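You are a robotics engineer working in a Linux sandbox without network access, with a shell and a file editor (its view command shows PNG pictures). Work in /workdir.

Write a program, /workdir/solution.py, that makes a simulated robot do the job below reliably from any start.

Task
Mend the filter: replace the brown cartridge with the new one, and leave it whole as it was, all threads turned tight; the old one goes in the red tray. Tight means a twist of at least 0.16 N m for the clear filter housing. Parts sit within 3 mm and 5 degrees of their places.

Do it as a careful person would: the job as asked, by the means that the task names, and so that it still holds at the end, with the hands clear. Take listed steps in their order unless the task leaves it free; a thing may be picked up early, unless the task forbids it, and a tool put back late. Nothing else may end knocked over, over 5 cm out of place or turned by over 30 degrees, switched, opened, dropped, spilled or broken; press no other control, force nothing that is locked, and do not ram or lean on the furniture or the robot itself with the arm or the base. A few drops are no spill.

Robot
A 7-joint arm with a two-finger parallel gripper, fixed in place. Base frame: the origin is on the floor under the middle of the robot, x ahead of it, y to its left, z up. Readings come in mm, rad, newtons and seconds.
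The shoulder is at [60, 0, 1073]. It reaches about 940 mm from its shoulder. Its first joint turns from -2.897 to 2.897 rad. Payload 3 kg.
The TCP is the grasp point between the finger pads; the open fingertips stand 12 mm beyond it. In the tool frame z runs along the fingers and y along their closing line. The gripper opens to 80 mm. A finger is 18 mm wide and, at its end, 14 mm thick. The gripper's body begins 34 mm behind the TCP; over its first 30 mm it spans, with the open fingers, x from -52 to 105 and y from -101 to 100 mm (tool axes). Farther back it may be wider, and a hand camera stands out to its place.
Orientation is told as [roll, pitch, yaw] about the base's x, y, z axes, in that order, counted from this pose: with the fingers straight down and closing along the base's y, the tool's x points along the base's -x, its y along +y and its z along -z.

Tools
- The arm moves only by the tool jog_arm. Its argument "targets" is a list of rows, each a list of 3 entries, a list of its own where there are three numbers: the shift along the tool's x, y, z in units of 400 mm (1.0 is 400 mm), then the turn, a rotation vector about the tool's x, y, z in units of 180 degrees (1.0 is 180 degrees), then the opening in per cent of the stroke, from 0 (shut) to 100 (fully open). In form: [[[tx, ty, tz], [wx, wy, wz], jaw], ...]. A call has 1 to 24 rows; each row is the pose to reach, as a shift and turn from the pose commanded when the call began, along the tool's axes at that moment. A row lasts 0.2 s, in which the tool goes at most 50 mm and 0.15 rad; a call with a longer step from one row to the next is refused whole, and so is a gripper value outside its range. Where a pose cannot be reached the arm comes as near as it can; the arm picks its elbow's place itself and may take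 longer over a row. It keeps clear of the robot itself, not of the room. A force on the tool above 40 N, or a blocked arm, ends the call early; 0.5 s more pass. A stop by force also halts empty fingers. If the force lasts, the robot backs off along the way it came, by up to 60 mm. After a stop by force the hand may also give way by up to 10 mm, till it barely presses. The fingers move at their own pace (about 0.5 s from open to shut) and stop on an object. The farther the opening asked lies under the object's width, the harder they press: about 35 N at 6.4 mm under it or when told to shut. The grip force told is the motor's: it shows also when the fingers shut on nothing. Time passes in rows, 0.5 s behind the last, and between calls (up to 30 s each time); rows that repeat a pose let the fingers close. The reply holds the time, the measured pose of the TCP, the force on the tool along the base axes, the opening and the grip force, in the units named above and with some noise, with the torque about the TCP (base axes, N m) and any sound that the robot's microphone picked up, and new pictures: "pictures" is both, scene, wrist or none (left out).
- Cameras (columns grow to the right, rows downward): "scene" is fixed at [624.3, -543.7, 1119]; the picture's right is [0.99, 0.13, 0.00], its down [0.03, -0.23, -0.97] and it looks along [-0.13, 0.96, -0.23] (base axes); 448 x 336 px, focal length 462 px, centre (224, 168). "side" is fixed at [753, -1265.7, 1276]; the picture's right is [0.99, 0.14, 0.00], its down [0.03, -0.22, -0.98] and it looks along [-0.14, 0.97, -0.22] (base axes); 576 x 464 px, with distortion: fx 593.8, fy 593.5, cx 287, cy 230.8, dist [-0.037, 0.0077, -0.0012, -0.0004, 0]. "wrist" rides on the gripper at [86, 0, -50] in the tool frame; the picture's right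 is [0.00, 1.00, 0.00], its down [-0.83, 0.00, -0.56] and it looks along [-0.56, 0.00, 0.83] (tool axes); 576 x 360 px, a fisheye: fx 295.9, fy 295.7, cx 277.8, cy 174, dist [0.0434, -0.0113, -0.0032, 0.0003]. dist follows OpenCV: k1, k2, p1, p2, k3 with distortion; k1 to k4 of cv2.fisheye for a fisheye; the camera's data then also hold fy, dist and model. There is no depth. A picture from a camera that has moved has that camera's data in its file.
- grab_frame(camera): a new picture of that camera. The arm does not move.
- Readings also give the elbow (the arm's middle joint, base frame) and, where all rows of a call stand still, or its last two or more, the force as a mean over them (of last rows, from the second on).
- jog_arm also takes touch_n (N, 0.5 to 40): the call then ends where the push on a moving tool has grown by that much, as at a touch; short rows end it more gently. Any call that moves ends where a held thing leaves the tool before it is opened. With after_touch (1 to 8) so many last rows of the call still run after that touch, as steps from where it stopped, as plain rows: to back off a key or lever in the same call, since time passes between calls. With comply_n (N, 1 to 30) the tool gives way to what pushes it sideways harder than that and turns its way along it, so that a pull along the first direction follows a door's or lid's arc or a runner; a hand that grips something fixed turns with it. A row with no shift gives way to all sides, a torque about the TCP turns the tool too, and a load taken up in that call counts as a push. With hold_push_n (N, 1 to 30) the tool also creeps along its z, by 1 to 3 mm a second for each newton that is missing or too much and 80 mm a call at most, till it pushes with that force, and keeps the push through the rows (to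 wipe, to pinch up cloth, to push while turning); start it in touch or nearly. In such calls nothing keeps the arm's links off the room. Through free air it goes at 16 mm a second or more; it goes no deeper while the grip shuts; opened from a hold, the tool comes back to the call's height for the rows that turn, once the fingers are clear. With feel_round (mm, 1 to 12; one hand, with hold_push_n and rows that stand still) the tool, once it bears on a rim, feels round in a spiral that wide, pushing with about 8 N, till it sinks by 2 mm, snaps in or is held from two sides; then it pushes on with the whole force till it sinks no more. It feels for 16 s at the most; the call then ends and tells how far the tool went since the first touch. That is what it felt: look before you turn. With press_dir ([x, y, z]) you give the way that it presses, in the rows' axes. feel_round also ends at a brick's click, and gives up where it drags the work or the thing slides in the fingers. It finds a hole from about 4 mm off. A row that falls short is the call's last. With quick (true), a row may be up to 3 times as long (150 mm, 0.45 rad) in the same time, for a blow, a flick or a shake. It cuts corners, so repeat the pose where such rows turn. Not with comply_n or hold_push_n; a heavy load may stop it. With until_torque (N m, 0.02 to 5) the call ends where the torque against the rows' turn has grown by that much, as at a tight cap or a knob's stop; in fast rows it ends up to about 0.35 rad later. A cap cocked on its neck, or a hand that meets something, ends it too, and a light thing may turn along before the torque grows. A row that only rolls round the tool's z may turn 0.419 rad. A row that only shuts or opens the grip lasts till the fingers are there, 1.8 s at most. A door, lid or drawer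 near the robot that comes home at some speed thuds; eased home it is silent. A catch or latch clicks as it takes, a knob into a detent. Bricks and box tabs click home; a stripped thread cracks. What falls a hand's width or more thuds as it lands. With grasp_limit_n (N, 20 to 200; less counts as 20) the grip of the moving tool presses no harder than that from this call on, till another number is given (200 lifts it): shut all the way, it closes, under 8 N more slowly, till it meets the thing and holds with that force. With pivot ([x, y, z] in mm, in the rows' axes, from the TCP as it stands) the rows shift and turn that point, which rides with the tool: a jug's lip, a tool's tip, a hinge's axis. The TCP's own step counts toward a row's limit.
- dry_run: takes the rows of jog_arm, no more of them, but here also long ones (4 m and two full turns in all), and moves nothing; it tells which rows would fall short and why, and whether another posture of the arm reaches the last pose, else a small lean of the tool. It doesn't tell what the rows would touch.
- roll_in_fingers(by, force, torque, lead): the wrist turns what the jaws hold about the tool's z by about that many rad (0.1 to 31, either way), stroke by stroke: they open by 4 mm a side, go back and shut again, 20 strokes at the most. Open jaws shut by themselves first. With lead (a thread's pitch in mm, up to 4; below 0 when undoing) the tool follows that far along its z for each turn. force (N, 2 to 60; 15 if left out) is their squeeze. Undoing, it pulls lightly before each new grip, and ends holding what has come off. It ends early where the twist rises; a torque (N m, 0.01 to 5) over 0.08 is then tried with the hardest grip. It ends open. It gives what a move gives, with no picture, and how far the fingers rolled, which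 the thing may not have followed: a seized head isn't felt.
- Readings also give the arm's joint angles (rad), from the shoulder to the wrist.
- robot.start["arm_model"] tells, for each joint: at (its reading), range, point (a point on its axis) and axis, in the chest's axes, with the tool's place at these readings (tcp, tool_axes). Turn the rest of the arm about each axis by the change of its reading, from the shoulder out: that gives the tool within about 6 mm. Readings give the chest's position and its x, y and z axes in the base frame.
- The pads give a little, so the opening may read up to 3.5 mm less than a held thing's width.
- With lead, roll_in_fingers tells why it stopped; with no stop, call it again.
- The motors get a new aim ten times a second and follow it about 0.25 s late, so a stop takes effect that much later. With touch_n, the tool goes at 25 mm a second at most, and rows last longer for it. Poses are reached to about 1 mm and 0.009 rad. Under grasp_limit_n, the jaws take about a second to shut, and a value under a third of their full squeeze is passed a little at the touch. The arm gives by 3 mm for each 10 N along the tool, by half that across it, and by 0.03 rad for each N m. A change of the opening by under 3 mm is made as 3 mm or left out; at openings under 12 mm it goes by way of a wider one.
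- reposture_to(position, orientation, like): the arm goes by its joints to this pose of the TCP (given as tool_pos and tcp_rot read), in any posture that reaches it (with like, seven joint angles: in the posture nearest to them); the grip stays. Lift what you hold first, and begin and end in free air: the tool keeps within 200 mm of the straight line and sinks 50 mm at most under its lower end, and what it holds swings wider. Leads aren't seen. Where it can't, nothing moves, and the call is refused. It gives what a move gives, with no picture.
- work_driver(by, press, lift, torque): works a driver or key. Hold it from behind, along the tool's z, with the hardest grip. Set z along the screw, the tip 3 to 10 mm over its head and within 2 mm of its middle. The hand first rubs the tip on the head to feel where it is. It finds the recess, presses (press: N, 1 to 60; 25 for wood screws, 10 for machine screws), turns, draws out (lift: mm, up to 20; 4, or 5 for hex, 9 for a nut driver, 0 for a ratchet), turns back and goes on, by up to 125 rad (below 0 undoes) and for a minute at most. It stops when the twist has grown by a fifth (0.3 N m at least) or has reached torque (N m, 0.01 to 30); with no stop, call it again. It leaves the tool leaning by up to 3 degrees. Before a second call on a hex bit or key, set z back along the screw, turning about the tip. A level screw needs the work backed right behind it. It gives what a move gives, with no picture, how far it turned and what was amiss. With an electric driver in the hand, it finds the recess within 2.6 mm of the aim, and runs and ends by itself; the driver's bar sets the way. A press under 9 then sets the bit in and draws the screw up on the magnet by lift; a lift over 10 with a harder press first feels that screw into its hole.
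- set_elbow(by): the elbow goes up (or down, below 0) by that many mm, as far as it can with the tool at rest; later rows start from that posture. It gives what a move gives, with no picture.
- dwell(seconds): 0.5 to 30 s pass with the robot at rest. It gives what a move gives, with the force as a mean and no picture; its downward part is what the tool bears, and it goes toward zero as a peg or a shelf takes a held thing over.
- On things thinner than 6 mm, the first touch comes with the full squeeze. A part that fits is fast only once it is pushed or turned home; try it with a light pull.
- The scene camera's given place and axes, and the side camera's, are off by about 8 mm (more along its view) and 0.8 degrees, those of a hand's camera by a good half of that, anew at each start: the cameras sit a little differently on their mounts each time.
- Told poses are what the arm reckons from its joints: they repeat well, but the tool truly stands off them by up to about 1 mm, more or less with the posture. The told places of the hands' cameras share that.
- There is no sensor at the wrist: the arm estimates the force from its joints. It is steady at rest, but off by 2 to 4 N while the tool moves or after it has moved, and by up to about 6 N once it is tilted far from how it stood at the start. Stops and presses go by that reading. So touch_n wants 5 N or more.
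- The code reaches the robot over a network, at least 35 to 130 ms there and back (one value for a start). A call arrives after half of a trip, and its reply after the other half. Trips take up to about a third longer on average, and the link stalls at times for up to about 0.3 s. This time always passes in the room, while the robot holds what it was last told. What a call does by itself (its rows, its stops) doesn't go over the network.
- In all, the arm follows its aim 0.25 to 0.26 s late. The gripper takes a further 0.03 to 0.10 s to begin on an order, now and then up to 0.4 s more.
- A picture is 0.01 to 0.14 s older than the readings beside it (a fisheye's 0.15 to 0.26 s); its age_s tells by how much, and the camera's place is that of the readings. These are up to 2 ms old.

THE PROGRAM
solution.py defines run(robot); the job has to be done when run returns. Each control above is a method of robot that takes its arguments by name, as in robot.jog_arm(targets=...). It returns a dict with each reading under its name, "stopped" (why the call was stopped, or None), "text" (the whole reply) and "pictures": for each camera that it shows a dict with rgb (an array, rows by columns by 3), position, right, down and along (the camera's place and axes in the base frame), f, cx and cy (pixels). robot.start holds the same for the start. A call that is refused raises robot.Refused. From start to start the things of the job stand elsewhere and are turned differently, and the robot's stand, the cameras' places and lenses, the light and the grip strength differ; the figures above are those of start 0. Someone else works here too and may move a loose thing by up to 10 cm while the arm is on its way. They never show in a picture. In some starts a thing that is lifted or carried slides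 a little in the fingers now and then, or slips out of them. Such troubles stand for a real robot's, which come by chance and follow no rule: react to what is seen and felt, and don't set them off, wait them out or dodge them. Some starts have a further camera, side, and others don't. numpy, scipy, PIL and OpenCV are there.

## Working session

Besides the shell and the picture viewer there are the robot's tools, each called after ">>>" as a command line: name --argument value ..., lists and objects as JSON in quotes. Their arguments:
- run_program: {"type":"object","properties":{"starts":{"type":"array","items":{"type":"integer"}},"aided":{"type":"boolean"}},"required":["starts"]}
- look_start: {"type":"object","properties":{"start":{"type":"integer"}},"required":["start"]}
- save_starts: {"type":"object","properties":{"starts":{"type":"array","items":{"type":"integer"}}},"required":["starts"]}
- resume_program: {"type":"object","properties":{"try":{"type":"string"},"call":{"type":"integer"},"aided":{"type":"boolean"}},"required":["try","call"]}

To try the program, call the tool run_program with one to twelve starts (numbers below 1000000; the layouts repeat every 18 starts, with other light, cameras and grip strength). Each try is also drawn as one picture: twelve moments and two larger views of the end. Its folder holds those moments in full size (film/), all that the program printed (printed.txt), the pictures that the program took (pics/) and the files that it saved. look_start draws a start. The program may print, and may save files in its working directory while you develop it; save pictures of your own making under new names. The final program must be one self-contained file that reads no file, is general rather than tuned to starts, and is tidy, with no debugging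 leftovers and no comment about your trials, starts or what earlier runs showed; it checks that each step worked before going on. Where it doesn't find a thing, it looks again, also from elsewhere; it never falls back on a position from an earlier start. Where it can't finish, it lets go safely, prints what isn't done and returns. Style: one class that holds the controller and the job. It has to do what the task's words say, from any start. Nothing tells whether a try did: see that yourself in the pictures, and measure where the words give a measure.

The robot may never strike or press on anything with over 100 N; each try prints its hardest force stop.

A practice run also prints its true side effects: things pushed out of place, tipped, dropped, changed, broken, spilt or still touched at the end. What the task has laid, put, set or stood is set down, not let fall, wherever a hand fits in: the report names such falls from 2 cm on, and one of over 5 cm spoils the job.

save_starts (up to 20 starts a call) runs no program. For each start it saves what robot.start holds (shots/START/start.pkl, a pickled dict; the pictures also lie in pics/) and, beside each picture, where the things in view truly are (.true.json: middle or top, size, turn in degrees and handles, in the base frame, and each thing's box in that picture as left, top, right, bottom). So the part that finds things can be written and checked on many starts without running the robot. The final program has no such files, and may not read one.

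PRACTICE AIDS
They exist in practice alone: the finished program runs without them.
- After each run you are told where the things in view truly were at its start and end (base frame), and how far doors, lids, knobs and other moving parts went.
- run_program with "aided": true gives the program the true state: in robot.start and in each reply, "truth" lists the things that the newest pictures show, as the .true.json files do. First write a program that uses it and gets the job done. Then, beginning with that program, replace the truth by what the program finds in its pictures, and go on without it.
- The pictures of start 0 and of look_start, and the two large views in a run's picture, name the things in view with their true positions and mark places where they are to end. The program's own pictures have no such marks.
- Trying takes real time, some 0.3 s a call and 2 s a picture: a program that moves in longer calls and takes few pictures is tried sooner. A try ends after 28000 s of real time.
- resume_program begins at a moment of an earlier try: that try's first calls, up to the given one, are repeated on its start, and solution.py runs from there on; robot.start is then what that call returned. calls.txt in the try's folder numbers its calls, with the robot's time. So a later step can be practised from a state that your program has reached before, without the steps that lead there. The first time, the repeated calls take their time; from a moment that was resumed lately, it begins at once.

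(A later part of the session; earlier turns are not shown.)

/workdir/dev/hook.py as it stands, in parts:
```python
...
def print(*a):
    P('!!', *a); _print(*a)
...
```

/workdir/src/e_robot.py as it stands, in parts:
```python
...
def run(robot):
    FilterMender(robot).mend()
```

>>> run_program --starts '[139,157,175,132,135,140,150,153,158,168,171,176]' --aided true

```text
start 139: the program ran to its end; ended at 309 s after 182 calls; force stops 0; side effects: cartridge new on the floor; picture: runs/027_start139/film.png
truly, at the start (base frame, mm): new cartridge middle [359.0, 557.0, 750.0], turned 128.0 degrees; clear filter housing middle [647.0, 470.0, 830.0], turned -45.0 degrees; brown cartridge middle [647.0, 470.0, 823.0], turned -45.0 degrees; red tray top [792.0, 332.0, 742.0], turned -45.0 degrees
truly, at the end (base frame, mm): new cartridge middle [-287.0, 443.0, 20.0], turned 83.0 degrees; clear filter housing middle [647.0, 470.0, 830.0], turned -45.0 degrees; brown cartridge middle [647.0, 470.0, 823.0], turned -45.0 degrees; red tray top [792.0, 332.0, 742.0], turned -45.0 degrees; red tray middle [792.0, 332.0, 753.0], turned -45.0 degrees; filter foot middle [659.0, 464.0, 771.0], turned -45.0 degrees; blue filter mat middle [651.0, 474.0, 734.0], turned -45.0 degrees; tap filter leaflet middle [831.0, 698.0, 863.0], turned -46.0 degrees
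Setback: the new cartridge slipped out of the fingers.
Setback: the new cartridge is not where it was.
Setback: the new cartridge is not where it was.
Setback: the new cartridge is not where it was.
Setback: the new cartridge lies where the hand can't take it.
Setback: the new cartridge lies where the hand can't take it.
Setback: the new cartridge is not where it was.
Not done: put the brown cartridge in the tray; fit the new cartridge; screw the housing on tight.
END t=309 calls=182 pics=50 cpu=48

start 157: the program ran to its end; ended at 408 s after 237 calls; force stops 0; side effects: none; picture: runs/027_start157/film.png
truly, at the start (base frame, mm): new cartridge middle [359.0, 557.0, 750.0], turned 128.0 degrees; clear filter housing middle [647.0, 470.0, 830.0], turned -45.0 degrees; brown cartridge middle [647.0, 470.0, 823.0], turned -45.0 degrees; red tray top [792.0, 332.0, 742.0], turned -45.0 degrees
truly, at the end (base frame, mm): new cartridge middle [647.0, 469.0, 823.0], turned 106.0 degrees; clear filter housing middle [647.0, 469.0, 830.0], turned 5.0 degrees; brown cartridge middle [793.0, 332.0, 793.0], turned -45.0 degrees; red tray top [792.0, 332.0, 742.0], turned -45.0 degrees; filter foot middle [659.0, 464.0, 771.0], turned -45.0 degrees; blue filter mat middle [651.0, 473.0, 734.0], turned -45.0 degrees
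The filter is mended.
END t=408 calls=237 pics=31 cpu=17

start 175: the program ran to its end; ended at 428 s after 241 calls; force stops 0; side effects: none; picture: runs/027_start175/film.png
truly, at the start (base frame, mm): new cartridge middle [359.0, 557.0, 750.0], turned 128.0 degrees; clear filter housing middle [647.0, 470.0, 830.0], turned -45.0 degrees; brown cartridge middle [647.0, 470.0, 823.0], turned -45.0 degrees; red tray top [792.0, 332.0, 742.0], turned -45.0 degrees
truly, at the end (base frame, mm): new cartridge middle [645.0, 468.0, 823.0], turned 74.0 degrees; clear filter housing middle [645.0, 467.0, 830.0], turned 1.0 degrees; brown cartridge middle [792.0, 331.0, 793.0], turned -45.0 degrees; red tray top [791.0, 332.0, 742.0], turned -45.0 degrees; filter foot middle [657.0, 461.0, 771.0], turned -47.0 degrees; blue filter mat middle [650.0, 473.0, 734.0], turned -45.0 degrees
The filter is mended.
END t=428 calls=241 pics=31 cpu=16

start 132: the program ran to its end; ended at 416 s after 238 calls; force stops 0; side effects: none; picture: runs/027_start132/film.png
truly, at the start (base frame, mm): new cartridge middle [240.0, 521.0, 750.0], turned -45.0 degrees; clear filter housing middle [470.0, 506.0, 830.0], turned -45.0 degrees; brown cartridge middle [470.0, 506.0, 823.0], turned -45.0 degrees; red tray top [615.0, 368.0, 742.0], turned -45.0 degrees; red tray middle [615.0, 368.0, 753.0], turned -45.0 degrees
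truly, at the end (base frame, mm): new cartridge middle [470.0, 506.0, 823.0], turned -127.0 degrees; clear filter housing middle [470.0, 506.0, 830.0], turned 21.0 degrees; brown cartridge middle [615.0, 369.0, 793.0], turned -49.0 degrees; red tray top [615.0, 368.0, 742.0], turned -45.0 degrees; filter foot middle [482.0, 500.0, 771.0], turned -46.0 degrees; blue filter mat middle [474.0, 509.0, 734.0], turned -45.0 degrees
The filter is mended.
END t=416 calls=238 pics=31 cpu=17

start 135: the program ran to its end; ended at 434 s after 255 calls; force stops 0; side effects: none; picture: runs/027_start135/film.png
truly, at the start (base frame, mm): new cartridge middle [514.0, 671.0, 750.0], turned -45.0 degrees; clear filter housing middle [506.0, 470.0, 830.0], turned -45.0 degrees; brown cartridge middle [506.0, 470.0, 823.0], turned -45.0 degrees; red tray top [651.0, 332.0, 742.0], turned -45.0 degrees
truly, at the end (base frame, mm): new cartridge middle [505.0, 469.0, 823.0], turned -57.0 degrees; clear filter housing middle [505.0, 469.0, 830.0], turned -10.0 degrees; brown cartridge middle [651.0, 332.0, 793.0], turned -47.0 degrees; red tray top [651.0, 332.0, 742.0], turned -45.0 degrees; filter foot middle [517.0, 463.0, 771.0], turned -45.0 degrees; blue filter mat middle [509.0, 473.0, 734.0], turned -45.0 degrees
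The filter is mended.
END t=434 calls=255 pics=34 cpu=18

start 140: the program ran to its end; ended at 403 s after 238 calls; force stops 0; side effects: none; picture: runs/027_start140/film.png
truly, at the start (base frame, mm): new cartridge middle [548.0, 141.0, 750.0], turned -89.0 degrees; clear filter housing middle [690.0, -75.0, 830.0], turned -90.0 degrees; brown cartridge middle [690.0, -75.0, 823.0], turned -90.0 degrees; red tray top [695.0, -275.0, 742.0], turned -90.0 degrees; red tray middle [695.0, -275.0, 753.0], turned -90.0 degrees; filter foot middle [694.0, -88.0, 771.0], turned -90.0 degrees
truly, at the end (base frame, mm): new cartridge middle [690.0, -76.0, 823.0], turned -134.0 degrees; clear filter housing middle [690.0, -76.0, 830.0], turned -69.0 degrees; brown cartridge middle [695.0, -276.0, 793.0], turned -92.0 degrees; red tray top [695.0, -275.0, 742.0], turned -90.0 degrees; filter foot middle [694.0, -89.0, 771.0], turned -91.0 degrees; blue filter mat middle [695.0, -75.0, 734.0], turned -90.0 degrees
truly, parts that move: pizza box lid flap turns from 90 (shut) to 0 (open) degrees: 0 at the start, 0 to 0 on the way, 0 at the end
The filter is mended.
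END t=403 calls=238 pics=31 cpu=17

start 150: the program ran to its end; ended at 103 s after 52 calls; force stops 0; side effects: cartridge new is still touched; picture: runs/027_start150/film.png
truly, at the start (base frame, mm): new cartridge middle [240.0, 521.0, 750.0], turned -45.0 degrees; clear filter housing middle [470.0, 506.0, 830.0], turned -45.0 degrees; brown cartridge middle [470.0, 506.0, 823.0], turned -45.0 degrees; red tray top [615.0, 368.0, 742.0], turned -45.0 degrees; filter foot middle [482.0, 500.0, 771.0], turned -45.0 degrees
truly, at the end (base frame, mm): new cartridge middle [343.0, 634.0, 814.0], turned -122.0 degrees; clear filter housing middle [470.0, 506.0, 830.0], turned -45.0 degrees; brown cartridge middle [470.0, 506.0, 823.0], turned -45.0 degrees; red tray top [615.0, 368.0, 742.0], turned -45.0 degrees; filter foot middle [482.0, 500.0, 771.0], turned -45.0 degrees; blue filter mat middle [474.0, 509.0, 734.0], turned -45.0 degrees; tap filter leaflet middle [618.0, 715.0, 863.0], turned -57.0 degrees; red tray middle [615.0, 368.0, 753.0], turned -45.0 degrees
Setback: the arm fell short of a pose.
Setback: the arm fell short of a pose.
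Setback: the arm fell short of a pose.
Setback: the arm fell short of a pose.
Setback: the arm fell short of a pose.
Setback: the arm fell short of a pose.
Setback: the arm fell short of a pose.
The hand could not be taken clear: the arm fell short of a pose.
Not done: put the brown cartridge in the tray; fit the new cartridge; screw the housing on tight.
END t=104 calls=52 pics=8 cpu=14

start 153: the program ran to its end; ended at 666 s after 384 calls; force stops 0; side effects: none; picture: runs/027_start153/film.png
truly, at the start (base frame, mm): new cartridge middle [514.0, 671.0, 750.0], turned -45.0 degrees; clear filter housing middle [506.0, 470.0, 830.0], turned -45.0 degrees; brown cartridge middle [506.0, 470.0, 823.0], turned -45.0 degrees; red tray top [651.0, 332.0, 742.0], turned -45.0 degrees; filter foot middle [518.0, 464.0, 771.0], turned -45.0 degrees; blue filter mat middle [509.0, 474.0, 734.0], turned -45.0 degrees; red tray middle [651.0, 332.0, 753.0], turned -45.0 degrees
truly, at the end (base frame, mm): new cartridge middle [507.0, 470.0, 823.0], turned 121.0 degrees; clear filter housing middle [507.0, 471.0, 830.0], turned -129.0 degrees; brown cartridge middle [653.0, 334.0, 793.0], turned -48.0 degrees; red tray top [651.0, 333.0, 742.0], turned -45.0 degrees; filter foot middle [519.0, 465.0, 771.0], turned -45.0 degrees; blue filter mat middle [510.0, 474.0, 734.0], turned -45.0 degrees
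Setback: the new cartridge slipped out of the fingers.
Setback: the new cartridge slipped out of the fingers.
Setback: the new cartridge slipped out of the fingers.
Setback: the new cartridge slipped out of the fingers.
Setback: the housing slipped out of the fingers.
The filter is mended.
END t=666 calls=384 pics=62 cpu=47

start 158: the program ran to its end; ended at 419 s after 238 calls; force stops 0; side effects: none; picture: runs/027_start158/film.png
truly, at the start (base frame, mm): new cartridge middle [548.0, 141.0, 750.0], turned -89.0 degrees; clear filter housing middle [690.0, -75.0, 830.0], turned -90.0 degrees; brown cartridge middle [690.0, -75.0, 823.0], turned -90.0 degrees; red tray top [695.0, -275.0, 742.0], turned -90.0 degrees; filter foot middle [695.0, -87.0, 771.0], turned -90.0 degrees; blue filter mat middle [695.0, -75.0, 734.0], turned -90.0 degrees
truly, at the end (base frame, mm): new cartridge middle [690.0, -73.0, 823.0], turned -140.0 degrees; clear filter housing middle [690.0, -74.0, 830.0], turned -67.0 degrees; brown cartridge middle [693.0, -276.0, 793.0], turned -92.0 degrees; red tray top [695.0, -274.0, 742.0], turned -90.0 degrees; filter foot middle [694.0, -86.0, 771.0], turned -90.0 degrees; blue filter mat middle [695.0, -74.0, 734.0], turned -90.0 degrees
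The filter is mended.
END t=419 calls=238 pics=31 cpu=18

start 168: the program ran to its end; ended at 459 s after 268 calls; force stops 0; side effects: none; picture: runs/027_start168/film.png
truly, at the start (base frame, mm): new cartridge middle [240.0, 521.0, 750.0], turned -45.0 degrees; clear filter housing middle [470.0, 506.0, 830.0], turned -45.0 degrees; brown cartridge middle [470.0, 506.0, 823.0], turned -45.0 degrees; red tray top [615.0, 368.0, 742.0], turned -45.0 degrees
truly, at the end (base frame, mm): new cartridge middle [470.0, 506.0, 823.0], turned -162.0 degrees; clear filter housing middle [470.0, 506.0, 830.0], turned 11.0 degrees; brown cartridge middle [615.0, 369.0, 793.0], turned -48.0 degrees; red tray top [615.0, 368.0, 742.0], turned -45.0 degrees; filter foot middle [481.0, 498.0, 771.0], turned -53.0 degrees; blue filter mat middle [474.0, 509.0, 734.0], turned -45.0 degrees
Setback: the arm fell short of a pose.
Setback: the arm fell short of a pose.
Setback: the arm fell short of a pose.
Setback: the arm fell short of a pose.
Setback: the arm fell short of a pose.
The filter is mended.
END t=459 calls=268 pics=35 cpu=23

start 171: the program ran to its end; ended at 183 s after 112 calls; force stops 0; side effects: none; picture: runs/027_start171/film.png
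truly, at the start (base frame, mm): new cartridge middle [514.0, 671.0, 750.0], turned -45.0 degrees; clear filter housing middle [506.0, 470.0, 830.0], turned -45.0 degrees; brown cartridge middle [506.0, 470.0, 823.0], turned -45.0 degrees; red tray top [651.0, 332.0, 742.0], turned -45.0 degrees
truly, at the end (base frame, mm): new cartridge middle [552.0, 683.0, 750.0], turned -167.0 degrees; clear filter housing middle [506.0, 470.0, 830.0], turned -45.0 degrees; brown cartridge middle [506.0, 470.0, 823.0], turned -45.0 degrees; red tray top [651.0, 332.0, 742.0], turned -45.0 degrees; filter foot middle [518.0, 464.0, 771.0], turned -45.0 degrees; blue filter mat middle [509.0, 474.0, 734.0], turned -45.0 degrees
Setback: the new cartridge slipped out of the fingers.
Setback: the new cartridge slipped out of the fingers.
Setback: the new cartridge lies where the hand can't take it.
Setback: the new cartridge lies where the hand can't take it.
Setback: the new cartridge lies where the hand can't take it.
Setback: the new cartridge lies where the hand can't take it.
Setback: the new cartridge lies where the hand can't take it.
Not done: put the brown cartridge in the tray; fit the new cartridge; screw the housing on tight.
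END t=183 calls=112 pics=29 cpu=25

start 176: the program ran to its end; ended at 416 s after 239 calls; force stops 0; side effects: none; picture: runs/027_start176/film.png
truly, at the start (base frame, mm): new cartridge middle [548.0, 141.0, 750.0], turned -89.0 degrees; clear filter housing middle [690.0, -75.0, 830.0], turned -90.0 degrees; brown cartridge middle [690.0, -75.0, 823.0], turned -90.0 degrees; red tray top [695.0, -275.0, 742.0], turned -90.0 degrees; red tray middle [695.0, -275.0, 753.0], turned -90.0 degrees
truly, at the end (base frame, mm): new cartridge middle [693.0, -74.0, 823.0], turned -136.0 degrees; clear filter housing middle [693.0, -75.0, 830.0], turned -71.0 degrees; brown cartridge middle [694.0, -276.0, 793.0], turned -92.0 degrees; red tray top [696.0, -275.0, 742.0], turned -90.0 degrees; filter foot middle [697.0, -87.0, 771.0], turned -92.0 degrees; blue filter mat middle [696.0, -75.0, 734.0], turned -90.0 degrees
The filter is mended.
END t=416 calls=239 pics=31 cpu=17
```

```bash
cd /workdir && for s in 150 168; do echo == $s; grep -n -B9 -A3 "fell short" runs/027_start$s/trace.txt | cut -c1-200 | head -70; done
```

```text
== 150
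48-   note True p7 new cartridge [239.19 519.5  750.75] [-0.71 -0.7   0.01] 0.89 true [240.0, 521.0, 750.0] tilt 90 yaw -45.0
49-  #32 t64.6 n2  [219.2, 500.4, 793.5] [-0.003, 0.596, -2.363] F [-0.2, 1.2, 0.9] Tz 0.01 w 63.8 q7 -0.63  
50-  #33 t66.9 n9 {'touch_n': 9} [219.6, 499.6, 754.2] [-0.003, 0.596, -2.363] F [-0.5, 1.9, -0.8] Tz -0.15 w 63.8 q7 -0.49  
51-  #34 t68.3 n3  [219.6, 499.6, 754.3] [-0.003, 0.596, -2.363] F [-0.5, 2.1, -0.8] Tz -0.14 w 37.8 q7 -0.49  
52-> carry cpu 11
53-  #35 t73.6 n22  [253.1, 532.1, 817.5] [-0.002, 0.164, -3.138] F [-0.5, -0.7, -0.2] Tz 0.0 w 37.8 q7 -1.52  
54-  #36 t78.5 n22  [303.2, 578.9, 850.3] [0.0, -0.466, 2.033] F [-0.5, 0.9, -0.3] Tz 0.18 w 37.8 q7 -1.40  
55-  #37 t83.5 n22  [332.1, 606.2, 870.1] [-0.004, -0.843, 1.365] F [-0.6, 1.6, -0.8] Tz 0.26 w 37.8 q7 -1.37  
56-  #38 t85.2 n8  [335.2, 609.7, 850.8] [-0.002, -0.883, 1.304] F [-0.6, 1.9, -1.4] Tz 0.01 w 37.8 q7 -0.60  
57:!! Setback: the arm fell short of a pose.
58-> free_hand cpu 11
59-> carry cpu 11
60-  #39 t86.5 n6  [336.2, 610.2, 850.5] [-0.002, -0.881, 1.293] F [-1.3, 1.5, -0.7] Tz 0.01 w 37.8 q7 -0.38  
61-  #40 t87.6 n22 {'touch_n': 6} [336.4, 610.1, 846.3] [0.008, -0.878, 1.286] F [-1.6, 2.4, -0.3] Tz -0.02 w 37.8 q7 -0.32  
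62:!! Setback: the arm fell short of a pose.
63-> free_hand cpu 11
64-> carry cpu 12
65-  #41 t88.8 n9  [336.5, 610.2, 846.2] [0.009, -0.878, 1.276] F [-1.4, 2.9, -0.1] Tz -0.14 w 37.8 q7 -0.38  
66-  #42 t90.0 n22 {'touch_n': 6} [337.3, 611.0, 841.3] [0.009, -0.878, 1.276] F [-0.8, 2.5, -1.0] Tz 0.02 w 37.8 q7 -0.38  
67:!! Setback: the arm fell short of a pose.
68-> free_hand cpu 12
69-> carry cpu 12
70-  #43 t91.6 n9  [337.6, 613.7, 849.6] [-0.009, -0.876, 1.265] F [-0.5, 2.4, -1.3] Tz 0.13 w 37.8 q7 -0.27  
71-  #44 t92.8 n22 {'touch_n': 6} [338.1, 613.8, 844.1] [0.003, -0.871, 1.255] F [-0.4, 1.5, -0.8] Tz 0.16 w 37.8 q7 -0.27  
72:!! Setback: the arm fell short of a pose.
73-> free_hand cpu 12
74-> carry cpu 12
75-  #45 t94.0 n6  [338.2, 613.8, 843.8] [0.002, -0.871, 1.255] F [-0.4, 1.2, -1.3] Tz 0.19 w 37.8 q7 -0.27  
76-  #46 t95.2 n22 {'touch_n': 6} [338.7, 614.2, 838.4] [0.002, -0.871, 1.255] F [0.3, 1.3, -1.0] Tz 0.14 w 37.8 q7 -0.33  
77:!! Setback: the arm fell short of a pose.
78-> free_hand cpu 13
79-> carry cpu 13
80-  #47 t96.8 n9  [341.8, 617.3, 848.4] [0.004, -0.881, 1.216] F [-0.1, 1.2, -1.5] Tz 0.06 w 37.8 q7 -0.13  
81-  #48 t98.0 n22 {'touch_n': 6} [341.3, 617.6, 843.6] [-0.005, -0.874, 1.223] F [-0.9, 2.2, -1.8] Tz 0.05 w 37.8 q7 -0.15  
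82:!! Setback: the arm fell short of a pose.
83-> free_hand cpu 13
84-> carry cpu 13
85-  #49 t99.3 n7  [341.1, 618.8, 843.5] [-0.005, -0.874, 1.221] F [-0.9, 2.4, -1.9] Tz 0.05 w 37.8 q7 -0.15  
86-  #50 t100.4 n22 {'touch_n': 6} [341.8, 619.1, 838.8] [0.007, -0.869, 1.215] F [-1.1, 2.7, -1.4] Tz 0.03 w 37.8 q7 -0.15  
87:!! Setback: the arm fell short of a pose.
88-> free_hand cpu 14
89-> carry cpu 14
90-  #51 t102.3 n9  [342.3, 630.7, 848.2] [0.002, -0.89, 1.203] F [-1.2, 1.3, -2.5] Tz -0.01 w 37.8 q7 -0.09  
91-  #52 t103.5 n22 {'touch_n': 6} [342.8, 631.2, 843.7] [0.004, -0.89, 1.203] F [-1.0, 1.6, -1.7] Tz -0.08 w 37.8 q7 -0.18  
92:!! The hand could not be taken clear: the arm fell short of a pose.
93-!! Not done: put the brown cartridge in the tray; fit the new cartridge; screw the housing on tight.
== 168
48-   note True p7 new cartridge [238.13 521.04 750.21] [-0.71 -0.7   0.01] 0.90 true [240.0, 521.0, 750.0] tilt 90 yaw -45.0
49-  #32 t64.9 n2  [218.3, 501.6, 793.6] [-0.007, 0.604, -2.372] F [0.8, -1.8, -0.1] Tz 0.33 w 64.1 q7 -0.64  
50-  #33 t67.5 n10 {'touch_n': 9} [218.5, 501.1, 753.5] [0.001, 0.599, -2.365] F [0.7, -2.7, 0.4] Tz 0.28 w 64.1 q7 -0.55  
51-  #34 t68.8 n3  [218.3, 501.6, 753.6] [0.001, 0.597, -2.365] F [1.0, -3.3, -1.9] Tz 0.31 w 38.0 q7 -0.55  
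52-> carry cpu 12
53-  #35 t74.0 n22  [247.9, 529.1, 825.7] [-0.002, 0.225, -3.026] F [0.7, -3.3, 0.8] Tz -0.04 w 38.0 q7 -1.49  
54-  #36 t79.0 n22  [307.6, 585.0, 849.8] [0.0, -0.527, 1.918] F [0.4, -2.0, -1.4] Tz -0.17 w 38.0 q7 -1.33  
55-  #37 t84.0 n22  [332.3, 608.3, 859.9] [0.005, -0.838, 1.361] F [-1.2, -1.8, -2.6] Tz -0.05 w 38.0 q7 -1.30  
56-  #38 t85.8 n7  [335.6, 611.8, 849.5] [-0.003, -0.881, 1.288] F [0.2, -2.4, -2.4] Tz -0.08 w 38.0 q7 -0.35  
57:!! Setback: the arm fell short of a pose.
58-> free_hand cpu 12
59-> carry cpu 12
60-  #39 t87.0 n6  [335.8, 611.7, 849.3] [-0.003, -0.881, 1.286] F [0.0, -2.3, -2.6] Tz -0.1 w 38.0 q7 -0.35  
61-  #40 t88.2 n22 {'touch_n': 6} [336.4, 612.4, 844.8] [0.0, -0.88, 1.283] F [1.5, -2.8, -0.9] Tz 0.18 w 38.0 q7 -0.29  
62:!! Setback: the arm fell short of a pose.
63-> free_hand cpu 12
64-> carry cpu 13
65-  #41 t89.4 n8  [335.8, 614.2, 844.8] [0.005, -0.878, 1.262] F [1.7, -1.3, -1.8] Tz 0.15 w 38.0 q7 -0.35  
66-  #42 t90.5 n22 {'touch_n': 6} [337.0, 614.5, 841.0] [0.007, -0.878, 1.262] F [1.1, -0.4, 0.2] Tz 0.19 w 38.0 q7 -0.39  
67:!! Setback: the arm fell short of a pose.
68-> free_hand cpu 13
69-> carry cpu 13
70-  #43 t92.1 n12  [335.9, 615.0, 849.8] [-0.009, -0.874, 1.241] F [0.8, -1.2, 0.0] Tz 0.13 w 38.0 q7 -0.23  
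71-  #44 t93.3 n22 {'touch_n': 6} [336.9, 615.4, 845.0] [0.004, -0.871, 1.232] F [0.4, -2.5, -1.7] Tz -0.01 w 38.0 q7 -0.18  
72:!! Setback: the arm fell short of a pose.
73-> free_hand cpu 13
74-> carry cpu 14
75-  #45 t94.7 n9  [337.4, 615.8, 844.9] [0.005, -0.871, 1.217] F [-0.5, -1.2, -2.3] Tz -0.09 w 38.0 q7 -0.19  
76-  #46 t95.8 n22 {'touch_n': 6} [337.4, 615.8, 840.7] [0.005, -0.871, 1.217] F [1.6, -2.0, -1.7] Tz 0.13 w 38.0 q7 -0.24  
77:!! Setback: the arm fell short of a pose.
78-> free_hand cpu 14
79-> carry cpu 14
80-  #47 t98.5 n11  [304.5, 654.5, 849.9] [-0.007, -0.948, 0.567] F [1.5, -1.5, -3.1] Tz 0.0 w 38.0 q7 0.27  
```

```bash
cd /workdir && for s in 139 153 171; do echo == $s; grep -n -B7 "left the tool" runs/027_start$s/trace.txt | cut -c1-200 | head -70; done
```

```text
== 139
47-  #31 pic 7
48-   note True p7 new cartridge [358.   555.57 751.11] [-0.79 -0.61  0.01] 0.90 true [359.0, 557.0, 750.0] tilt 90 yaw 128.0
49-  #32 t64.8 n2  [333.5, 536.0, 794.9] [-0.003, 0.799, -2.485] F [-0.3, 1.2, -1.0] Tz -0.32 w 63.6 q7 -0.65  
50-  #33 t67.4 n10 {'touch_n': 9} [332.7, 535.8, 754.4] [0.002, 0.806, -2.48] F [-2.5, -0.6, 0.9] Tz -0.21 w 63.6 q7 -0.59  
51-  #34 t68.8 n3  [332.8, 535.8, 754.3] [0.002, 0.806, -2.48] F [-2.4, -0.7, 0.8] Tz -0.21 w 38.6 q7 -0.58  
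52-> carry cpu 10
53-  #35 t73.9 n22  [366.8, 553.4, 826.2] [0.0, 0.394, -2.957] F [0.5, 0.5, -3.3] Tz -0.22 w 38.6 q7 -1.41  
54:  #36 t78.6 n22  [439.7, 591.2, 851.0] [0.003, -0.477, 2.309] F [-0.3, 0.0, -1.8] Tz -0.29 w 0.0 q7 -1.43 stopped in row 21: the held thing left the tool; the command 
== 153
45-  #29 t58.0 n1  [492.6, 648.1, 807.8] [0.002, -0.154, 0.794] F [-0.6, -0.8, -0.2] Tz -0.02 w 63.6 q7 0.27  
46-  #30 pic 7
47-   note True p7 new cartridge [515.71 670.23 750.99] [0.7  0.72 0.01] 0.82 true [514.0, 671.0, 750.0] tilt 90 yaw -45.0
48-  #31 t59.1 n2  [494.1, 647.6, 794.0] [0.002, -0.154, 0.794] F [-0.9, -1.1, 0.3] Tz 0.1 w 63.6 q7 0.27  
49-  #32 t61.6 n10 {'touch_n': 9} [494.2, 647.4, 753.5] [0.002, -0.154, 0.794] F [0.2, 0.2, 1.1] Tz 0.17 w 63.6 q7 0.27  
50-  #33 t63.0 n3  [494.2, 647.7, 753.9] [0.003, -0.147, 0.794] F [-0.5, 0.2, 0.3] Tz 0.05 w 38.2 q7 0.27  
51-> carry cpu 12
52:  #34 t65.0 n22  [486.3, 646.3, 785.8] [-0.003, -0.15, 1.03] F [0.2, 0.7, -0.3] Tz 0.04 w 0.0 q7 0.05 stopped in row 6: the held thing left the tool; the commande 
--
80-  #50 t93.5 n1  [470.3, 680.2, 808.0] [-0.003, -0.15, 0.77] F [-1.0, -0.3, 1.5] Tz 0.0 w 63.6 q7 0.45  
81-  #51 pic 12
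82-   note True p12 new cartridge [492.71 702.35 751.19] [0.72 0.7  0.01] 0.80 true [491.0, 703.0, 750.0] tilt 90 yaw 134.0
83-  #52 t94.7 n2  [470.5, 680.6, 794.2] [-0.003, -0.15, 0.77] F [-0.8, 0.2, 1.1] Tz 0.08 w 63.6 q7 0.45  
84-  #53 t97.3 n10 {'touch_n': 9} [470.6, 680.3, 754.1] [-0.003, -0.15, 0.77] F [-1.4, -0.3, 1.3] Tz 0.0 w 63.6 q7 0.45  
85-  #54 t98.9 n3  [470.8, 680.2, 754.1] [-0.003, -0.152, 0.77] F [-1.5, -0.4, 1.3] Tz 0.01 w 38.4 q7 0.45  
86-> carry cpu 17
87:  #55 t103.9 n22  [425.8, 644.9, 790.3] [-0.005, -0.147, 2.773] F [0.1, 1.2, -0.3] Tz 0.02 w 0.0 q7 -1.50 stopped in row 21: the held thing left the tool; the command 
--
140-  #89 pic 20
141-   note True p20 new cartridge [364.24 619.81 758.64] [-0.53 -0.85  0.02] 1.00 true [364.0, 621.0, 758.0] tilt 90 yaw -32.0
142-  #90 t164.1 n2  [347.9, 593.4, 801.7] [-0.005, 0.801, -2.141] F [-0.7, 0.8, 0.9] Tz 0.1 w 64.0 q7 -1.34  
143-  #91 t166.5 n9 {'touch_n': 9} [347.5, 593.3, 762.6] [-0.005, 0.801, -2.141] F [0.3, 1.3, 0.0] Tz 0.09 w 64.0 q7 -1.31  
144-  #92 t168.4 n3  [347.6, 593.4, 762.8] [-0.004, 0.801, -2.131] F [0.2, 1.7, 0.2] Tz -0.06 w 38.2 q7 -1.32  
145-> carry cpu 23
146-  #93 t173.6 n22  [355.1, 603.9, 826.7] [0.0, 0.429, -2.799] F [-0.4, 0.5, 0.5] Tz -0.12 w 38.2 q7 -1.40  
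147:  #94 t178.0 n22  [370.7, 625.0, 850.8] [-0.002, -0.259, 2.234] F [-1.3, -0.5, 0.1] Tz -0.1 w 0.0 q7 -0.68 stopped in row 21: the held thing left the tool; the command 
--
177-  #112 pic 25
178-   note True p25 new cartridge [344.32 640.43 759.23] [-0.8   0.6  -0.01] 0.94 true [343.0, 640.0, 758.0] tilt 90 yaw -127.0
179-  #113 t210.2 n2  [321.7, 656.8, 801.8] [0.003, 0.606, 2.496] F [-1.6, -2.3, 1.4] Tz 0.3 w 64.0 q7 -0.70  
180-  #114 t212.6 n9 {'touch_n': 9} [322.3, 656.6, 762.4] [0.002, 0.6, 2.501] F [-0.4, -2.0, 1.2] Tz 0.0 w 64.0 q7 -0.69  
181-  #115 t214.0 n3  [322.4, 656.6, 762.2] [0.002, 0.6, 2.501] F [-0.6, -2.1, 0.5] Tz 0.13 w 37.8 q7 -0.69  
182-> carry cpu 27
183-  #116 t219.1 n22  [338.8, 641.5, 825.8] [0.0, 0.161, 2.032] F [-0.8, -1.0, 0.2] Tz -0.02 w 37.8 q7 -0.36  
184:  #117 t222.8 n22  [360.3, 620.2, 848.8] [0.004, -0.455, 1.386] F [-1.1, 0.4, -0.1] Tz -0.22 w 0.0 q7 0.49 stopped in row 16: the held thing left the tool; the command 
--
294-  #199 t361.7 n3  [506.0, 470.3, 893.9] [0.007, 0.001, -2.464] F [-1.0, -1.7, -0.6] Tz 0.03 w 80.0 q7 -2.37  
295-  #200 t364.5 n11  [507.0, 470.8, 893.8] [-0.003, 0.0, -0.197] F [-0.1, -0.9, -0.7] Tz 0.01 w 80.0 q7 1.49  
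296-  #201 t365.5 n2  [506.3, 470.8, 893.9] [-0.003, -0.003, -0.19] F [-0.5, -1.4, -1.1] Tz 0.03 w 80.0 q7 1.48  
297-  #202 t367.0 n3  [506.2, 470.7, 893.9] [-0.003, -0.003, -0.19] F [-0.4, -1.2, -1.1] Tz 0.01 w 57.6 q7 1.48  
298-  #203 t370.6 n15  [506.0, 471.1, 897.0] [0.003, 0.003, -2.468] F [-1.6, -0.5, -0.8] Tz 0.12 w 57.6 q7 -2.36  
299-  #204 t373.6 n12 {'touch_n': 7} [506.4, 471.2, 911.9] [0.003, 0.003, -2.47] F [-1.0, -1.1, -1.5] Tz -0.04 w 57.6 q7 -2.37  
300-> carry cpu 36
301:  #205 t376.3 n22  [506.2, 470.9, 1027.3] [-0.005, 0.002, -2.47] F [0.0, -0.9, -0.9] Tz -0.11 w 0.0 q7 -2.42 stopped in row 11: the held thing left the tool; the command thud
== 171
45-  #29 t58.0 n1  [490.7, 647.6, 807.9] [0.005, -0.155, 0.792] F [0.9, 0.0, 1.4] Tz -0.01 w 63.6 q7 0.28  
46-  #30 pic 7
47-   note True p7 new cartridge [512.73 670.49 751.93] [0.7  0.71 0.01] 0.81 true [514.0, 671.0, 750.0] tilt 90 yaw -45.0
48-  #31 t59.1 n2  [491.1, 648.4, 794.1] [-0.003, -0.147, 0.794] F [0.3, -1.0, 1.6] Tz -0.16 w 63.6 q7 0.28  
49-  #32 t61.5 n9 {'touch_n': 9} [491.1, 648.0, 755.3] [-0.003, -0.147, 0.794] F [0.5, -0.5, 1.2] Tz -0.13 w 63.6 q7 0.28  
50-  #33 t62.9 n3  [491.1, 648.0, 755.2] [-0.003, -0.147, 0.794] F [0.4, -0.8, 1.2] Tz -0.14 w 38.2 q7 0.28  
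51-> carry cpu 11
52:  #34 t65.1 n22  [483.5, 646.6, 789.9] [-0.002, -0.152, 1.033] F [0.8, 0.4, 1.0] Tz -0.19 w 0.0 q7 0.05 stopped in row 6: the held thing left the tool; the commande 
--
80-  #50 t93.5 n1  [474.2, 650.3, 814.4] [0.002, -0.152, 0.796] F [-0.3, 1.1, 0.2] Tz -0.13 w 64.0 q7 0.43  
81-  #51 pic 12
82-   note True p12 new cartridge [496.37 672.6  754.21] [ 0.7   0.71 -0.1 ] 0.81 true [498.0, 673.0, 754.0] tilt 95 yaw -37.0
83-  #52 t94.7 n2  [474.2, 650.3, 800.6] [0.002, -0.152, 0.787] F [-0.6, -0.9, 0.1] Tz -0.17 w 64.0 q7 0.44  
84-  #53 t97.2 n10 {'touch_n': 9} [474.4, 650.4, 760.1] [0.002, -0.152, 0.787] F [-0.5, -0.6, 1.5] Tz 0.02 w 64.0 q7 0.44  
85-  #54 t98.6 n3  [474.4, 650.4, 760.1] [0.002, -0.154, 0.785] F [-0.3, -0.1, 1.6] Tz 0.02 w 38.2 q7 0.44  
86-> carry cpu 16
87:  #55 t102.8 n22  [444.5, 641.3, 792.9] [-0.002, -0.201, 1.988] F [-0.3, -0.1, -0.7] Tz -0.08 w 0.0 q7 -0.76 stopped in row 18: the held thing left the tool; the command 
```

```bash
cd /workdir && cat > dev/slips.py <<'E'
import re,glob,os,sys
rows=[]
for f in sorted(glob.glob('runs/0*_start*/trace.txt')):
    L=open(f).read().split('\n'); run=f.split('/')[1]
    if int(run[:3])<int(sys.argv[1]): continue
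    out=[];cur=None;t=0;name=None
    for l in L:
        m=re.match(r'\s+#(\d+) t([\d.]+) ',l)
        if m: t=float(m.group(2))
        if l.startswith('> approach'): name=l.split()[2]
        if l.startswith('> carry'): cur=[name,t,None]; out.append(cur)
        if cur and 'left the tool' in l and cur[2] is None: cur[2]='OUT%.0f'%(t-cur[1])
        if cur and l.startswith('!! DROP'): cur[2]='forced'
        if cur and l.startswith('   held') and cur[2] is None:
            a,b=l.split('->'); 
            if a.split(']')[0].split('[')[1].split()!=b.split(']')[0].split('[')[1].split(): cur[2]='slid'
    if any(c[2] and c[2]!='forced' for c in out): print(run, ' '.join('%s:%s'%(c[0][0],c[2] or 'ok') for c in out))
    rows.append(out)
print(len(rows))
E
python3 dev/slips.py 10
```

```text
018_start1 h:slid b:slid n:slid
018_start6 n:slid h:slid b:ok
019_start1 h:slid b:slid n:slid h:slid
019_start6 n:slid h:slid b:slid n:slid h:slid
020_start0 h:slid b:slid n:slid h:slid
020_start13 n:OUT1 n:slid h:slid b:slid n:slid h:slid
020_start2 h:slid b:slid n:slid h:OUT2
020_start3 h:slid b:slid n:slid h:OUT2 h:ok h:slid h:slid h:slid h:OUT2
020_start4 h:slid b:slid n:slid h:slid
020_start9 n:slid
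023_start10 h:ok h:ok h:ok b:ok n:ok h:slid
023_start14 n:OUT10 n:OUT10 h:ok b:ok n:ok h:ok
023_start16 h:ok b:ok n:slid h:ok
025_start110 h:ok b:forced b:slid b:ok b:ok n:ok h:ok
025_start120 h:forced h:OUT3 h:ok b:ok n:ok h:ok
025_start17 h:ok b:forced b:ok n:OUT2
026_start110 h:ok b:forced b:slid n:ok h:ok
026_start118 h:forced b:ok n:ok h:slid h:ok h:ok
026_start121 n:ok h:forced n:ok n:OUT11 n:ok n:OUT8 n:OUT5 n:OUT2 n:ok b:ok n:ok
027_start139 n:OUT10
027_start153 n:OUT2 n:OUT5 n:slid n:OUT10 n:OUT9 n:slid n:ok h:OUT3 h:ok b:ok n:ok h:ok
027_start171 n:OUT2 n:OUT4
71
```

View /workdir/runs/027_start171/film.png

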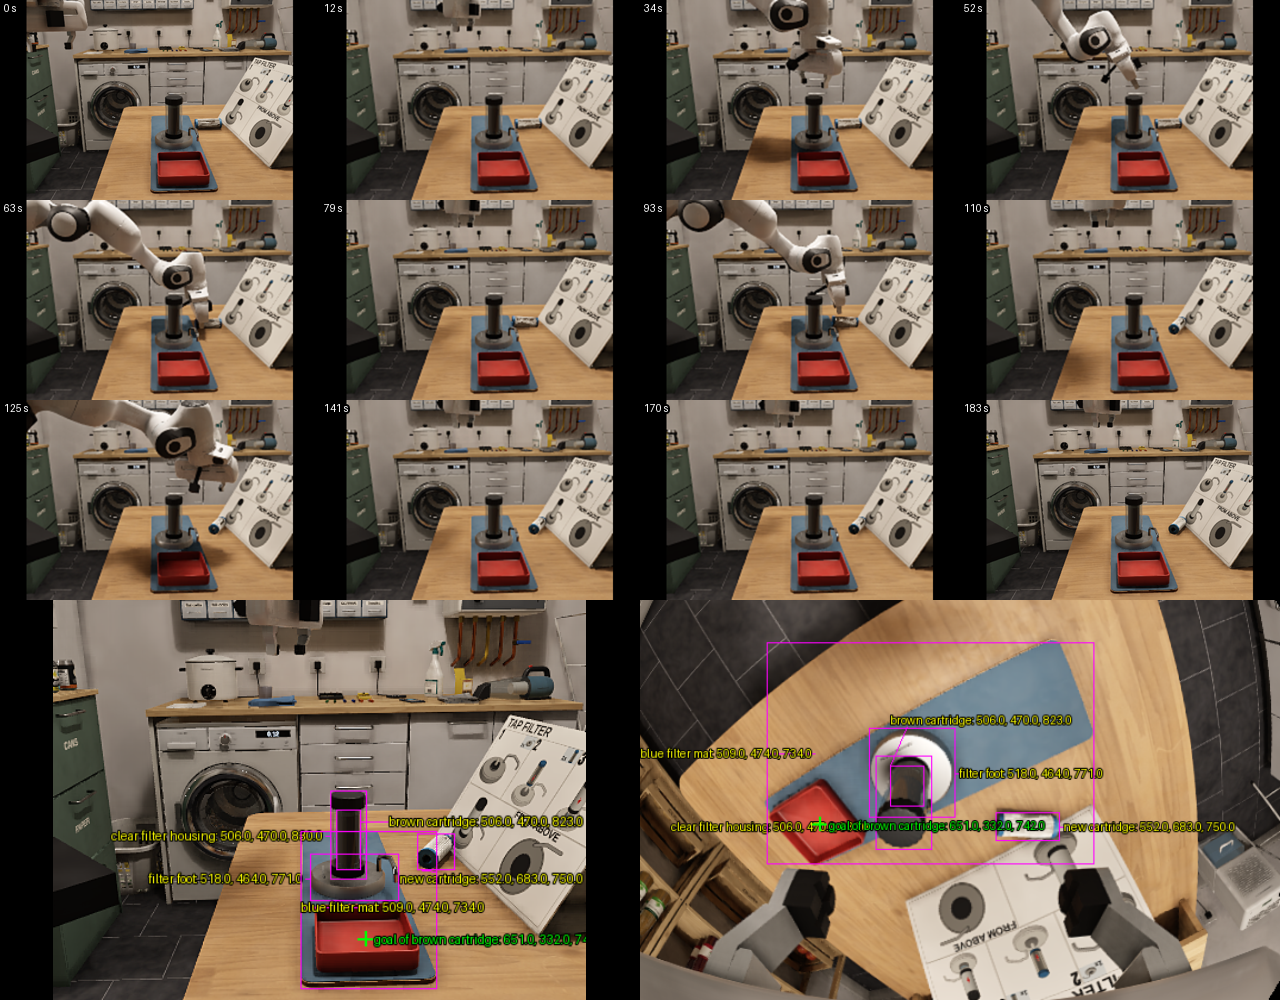

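```bash
cd /workdir && grep -v "^  #" runs/027_start139/trace.txt | cut -c1-190 | sed -n 8,100p; grep -n "#3[3-8] " runs/027_start150/calls.txt runs/027_start150/trace.txt | cut -c1-250; sed -n 30,42p runs/027_start150/calls.txt | cut -c1-400
```

```text
   note True p5 tray [792.53 331.96 768.49] [0.71 0.71 0.  ] 1.00 true [792.0, 332.0, 753.0] tilt 0 yaw -45.0
> locate new cartridge cpu 7
   note True p5 new cartridge [358.95 557.87 752.12] [0.8  0.6  0.02] 0.82 true [359.0, 557.0, 750.0] tilt 90 yaw 128.0
   mount [-5.39  0.16  1.94] [ 0.12 -0.22 -0.5 ] foot [647.61 470.27 738.5 ] true [647.0, 470.0, 830.0] tilt 0 yaw -45.0
> tell_ends new cartridge cpu 10
   note True p6 new cartridge [359.25 556.73 750.07] [ 0.79  0.61 -0.02] 0.84 true [359.0, 557.0, 750.0] tilt 90 yaw 128.0
   ends new cartridge [359.25 556.73 750.07] [-0.79 -0.61  0.02] 0.00 true [359.0, 557.0, 750.0] tilt 90 yaw 128.0
> stand_up new cartridge cpu 10
> approach new cartridge cpu 10
   note True p7 new cartridge [358.   555.57 751.11] [-0.79 -0.61  0.01] 0.90 true [359.0, 557.0, 750.0] tilt 90 yaw 128.0
> carry cpu 10
!! Setback: the new cartridge slipped out of the fingers.
> review cpu 11
   note True p10 foot [647.78 470.63 765.51] [0. 0. 1.] 0.99 true [659.0, 464.0, 771.0] tilt 0 yaw -45.0
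   note True p10 tray [792.68 332.27 768.42] [0.71 0.71 0.  ] 0.96 true [792.0, 332.0, 753.0] tilt 0 yaw -45.0
   note True p10 housing [647.5  470.43 830.  ] [0. 0. 1.] 0.86 true [647.0, 470.0, 830.0] tilt 0 yaw -45.0
> locate new cartridge cpu 11
   note False p10 new cartridge [612.71 503.94 811.05] [0. 0. 1.] 0.36 true [-287.0, 443.0, 20.0] tilt 90 yaw 83.0
> locate new cartridge cpu 14
   note True p13 new cartridge [720.15 495.86 751.03] [-0.85  0.53 -0.04] 0.63 true [-287.0, 443.0, 20.0] tilt 90 yaw 83.0
> tell_ends new cartridge cpu 16
   note False p14 new cartridge [712.39 490.59 751.84] [-0.66  0.75  0.  ] 0.39 true [-287.0, 443.0, 20.0] tilt 90 yaw 83.0
!! Setback: the new cartridge is not where it was.
> review cpu 16
   note True p17 foot [648.04 470.48 765.51] [0. 0. 1.] 1.00 true [659.0, 464.0, 771.0] tilt 0 yaw -45.0
   note True p17 tray [792.51 332.22 768.32] [0.7  0.71 0.  ] 0.95 true [792.0, 332.0, 753.0] tilt 0 yaw -45.0
   note True p17 housing [647.69 470.32 830.01] [0. 0. 1.] 0.86 true [647.0, 470.0, 830.0] tilt 0 yaw -45.0
   note False p17 new cartridge [721.48 489.97 751.57] [-0.82  0.57  0.  ] 0.32 true [-287.0, 443.0, 20.0] tilt 90 yaw 83.0
> locate new cartridge cpu 17
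   note False p17 new cartridge [709.06 506.39 753.49] [-0.87  0.49 -0.01] 0.34 true [-287.0, 443.0, 20.0] tilt 90 yaw 83.0
> locate new cartridge cpu 20
   note True p20 new cartridge [720.73 495.92 745.57] [-0.84  0.54  0.05] 0.60 true [-287.0, 443.0, 20.0] tilt 90 yaw 83.0
> tell_ends new cartridge cpu 22
   note False p21 new cartridge [723.73 498.13 744.84] [-0.85  0.52  0.05] 0.31 true [-287.0, 443.0, 20.0] tilt 90 yaw 83.0
!! Setback: the new cartridge is not where it was.
> review cpu 22
   note True p24 foot [647.86 470.71 765.52] [0. 0. 1.] 1.00 true [659.0, 464.0, 771.0] tilt 0 yaw -45.0
   note True p24 tray [792.89 332.09 768.39] [0.7  0.71 0.  ] 0.97 true [792.0, 332.0, 753.0] tilt 0 yaw -45.0
   note True p24 housing [647.72 470.39 830.08] [0. 0. 1.] 0.86 true [647.0, 470.0, 830.0] tilt 0 yaw -45.0
   note False p24 new cartridge [716.   493.1  745.29] [-0.77  0.63  0.08] 0.29 true [-287.0, 443.0, 20.0] tilt 90 yaw 83.0
> locate new cartridge cpu 23
   note False p24 new cartridge [680.28 434.74 810.91] [0. 0. 1.] 0.37 true [-287.0, 443.0, 20.0] tilt 90 yaw 83.0
> locate new cartridge cpu 26
   note True p27 new cartridge [716.93 495.33 751.23] [-0.84  0.54  0.02] 0.64 true [-287.0, 443.0, 20.0] tilt 90 yaw 83.0
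> tell_ends new cartridge cpu 29
   note False p28 new cartridge [698.7  483.29 755.94] [-0.74  0.67 -0.  ] 0.38 true [-287.0, 443.0, 20.0] tilt 90 yaw 83.0
!! Setback: the new cartridge is not where it was.
> review cpu 29
   note True p31 foot [647.56 470.66 765.49] [0. 0. 1.] 1.00 true [659.0, 464.0, 771.0] tilt 0 yaw -45.0
   note True p31 tray [792.71 332.28 768.4 ] [0.7  0.71 0.  ] 0.96 true [792.0, 332.0, 753.0] tilt 0 yaw -45.0
   note True p31 housing [647.41 470.42 830.12] [0. 0. 1.] 0.85 true [647.0, 470.0, 830.0] tilt 0 yaw -45.0
   note False p31 new cartridge [723.77 488.47 749.82] [-0.84  0.55  0.06] 0.25 true [-287.0, 443.0, 20.0] tilt 90 yaw 83.0
> locate new cartridge cpu 29
   note False p31 new cartridge [612.84 503.52 811.03] [0. 0. 1.] 0.35 true [-287.0, 443.0, 20.0] tilt 90 yaw 83.0
> locate new cartridge cpu 32
   note True p34 new cartridge [716.91 495.44 750.23] [-0.84  0.55  0.03] 0.66 true [-287.0, 443.0, 20.0] tilt 90 yaw 83.0
> tell_ends new cartridge cpu 34
   note True p35 new cartridge [696.08 486.89 753.14] [-0.75  0.66  0.05] 0.41 true [-287.0, 443.0, 20.0] tilt 90 yaw 83.0
   ends new cartridge [696.08 486.89 753.14] [ 0.75 -0.66 -0.05] 0.00 true [-287.0, 443.0, 20.0] tilt 90 yaw 83.0
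> stand_up new cartridge cpu 35
!! Setback: the new cartridge lies where the hand can't take it.
> review cpu 35
   note True p38 foot [647.65 470.6  765.48] [0. 0. 1.] 1.00 true [659.0, 464.0, 771.0] tilt 0 yaw -45.0
   note True p38 tray [792.19 332.47 768.35] [0.7  0.71 0.  ] 0.94 true [792.0, 332.0, 753.0] tilt 0 yaw -45.0
   note True p38 housing [647.43 470.3  830.05] [0. 0. 1.] 0.85 true [647.0, 470.0, 830.0] tilt 0 yaw -45.0
   note False p38 new cartridge [693.46 489.6  752.98] [ 0.64 -0.76 -0.06] 0.29 true [-287.0, 443.0, 20.0] tilt 90 yaw 83.0
> locate new cartridge cpu 36
   note False p38 new cartridge [702.19 505.03 763.01] [-0.53  0.85  0.04] 0.33 true [-287.0, 443.0, 20.0] tilt 90 yaw 83.0
> locate new cartridge cpu 39
   note True p41 new cartridge [713.28 494.74 753.21] [-0.84  0.54  0.07] 0.63 true [-287.0, 443.0, 20.0] tilt 90 yaw 83.0
> tell_ends new cartridge cpu 41
   note True p42 new cartridge [695.46 475.59 758.44] [-0.69  0.7   0.17] 0.49 true [-287.0, 443.0, 20.0] tilt 90 yaw 83.0
   ends new cartridge [695.46 475.59 758.44] [ 0.69 -0.7  -0.17] 0.00 true [-287.0, 443.0, 20.0] tilt 90 yaw 83.0
> stand_up new cartridge cpu 41
!! Setback: the new cartridge lies where the hand can't take it.
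> review cpu 42
   note True p45 foot [647.48 470.62 765.48] [0. 0. 1.] 1.00 true [659.0, 464.0, 771.0] tilt 0 yaw -45.0
   note True p45 tray [792.42 332.03 768.3 ] [0.7  0.71 0.  ] 0.97 true [792.0, 332.0, 753.0] tilt 0 yaw -45.0
   note True p45 housing [647.31 470.16 830.25] [0. 0. 1.] 0.86 true [647.0, 470.0, 830.0] tilt 0 yaw -45.0
   note False p45 new cartridge [689.48 481.2  756.89] [ 0.54 -0.82 -0.21] 0.26 true [-287.0, 443.0, 20.0] tilt 90 yaw 83.0
> locate new cartridge cpu 43
   note False p45 new cartridge [688.68 521.24 747.59] [-0.84  0.54  0.11] 0.38 true [-287.0, 443.0, 20.0] tilt 90 yaw 83.0
> locate new cartridge cpu 45
   note True p48 new cartridge [717.26 495.43 750.45] [-0.84  0.54  0.03] 0.63 true [-287.0, 443.0, 20.0] tilt 90 yaw 83.0
> tell_ends new cartridge cpu 48
   note False p49 new cartridge [697.41 484.62 754.76] [-0.75  0.66  0.02] 0.40 true [-287.0, 443.0, 20.0] tilt 90 yaw 83.0
!! Setback: the new cartridge is not where it was.
!! Not done: put the brown cartridge in the tray; fit the new cartridge; screw the housing on tight.
runs/027_start150/trace.txt:50:  #33 t66.9 n9 {'touch_n': 9} [219.6, 499.6, 754.2] [-0.003, 0.596, -2.363] F [-0.5, 1.9, -0.8] Tz -0.15 w 63.8 q7 -0.49  
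runs/027_start150/trace.txt:51:  #34 t68.3 n3  [219.6, 499.6, 754.3] [-0.003, 0.596, -2.363] F [-0.5, 2.1, -0.8] Tz -0.14 w 37.8 q7 -0.49  
runs/027_start150/trace.txt:53:  #35 t73.6 n22  [253.1, 532.1, 817.5] [-0.002, 0.164, -3.138] F [-0.5, -0.7, -0.2] Tz 0.0 w 37.8 q7 -1.52  
runs/027_start150/trace.txt:54:  #36 t78.5 n22  [303.2, 578.9, 850.3] [0.0, -0.466, 2.033] F [-0.5, 0.9, -0.3] Tz 0.18 w 37.8 q7 -1.40  
runs/027_start150/trace.txt:55:  #37 t83.5 n22  [332.1, 606.2, 870.1] [-0.004, -0.843, 1.365] F [-0.6, 1.6, -0.8] Tz 0.26 w 37.8 q7 -1.37  
runs/027_start150/trace.txt:56:  #38 t85.2 n8  [335.2, 609.7, 850.8] [-0.002, -0.883, 1.304] F [-0.6, 1.9, -1.4] Tz 0.01 w 37.8 q7 -0.60  
30 63.5 s jog_arm
31 63.5 s grab_frame
32 64.6 s jog_arm
33 66.9 s jog_arm
34 68.3 s jog_arm
35 73.6 s jog_arm
36 78.5 s jog_arm
37 83.5 s jog_arm
38 85.2 s jog_arm
39 86.5 s jog_arm
40 87.6 s jog_arm
41 88.8 s jog_arm
42 90.0 s jog_arm
```

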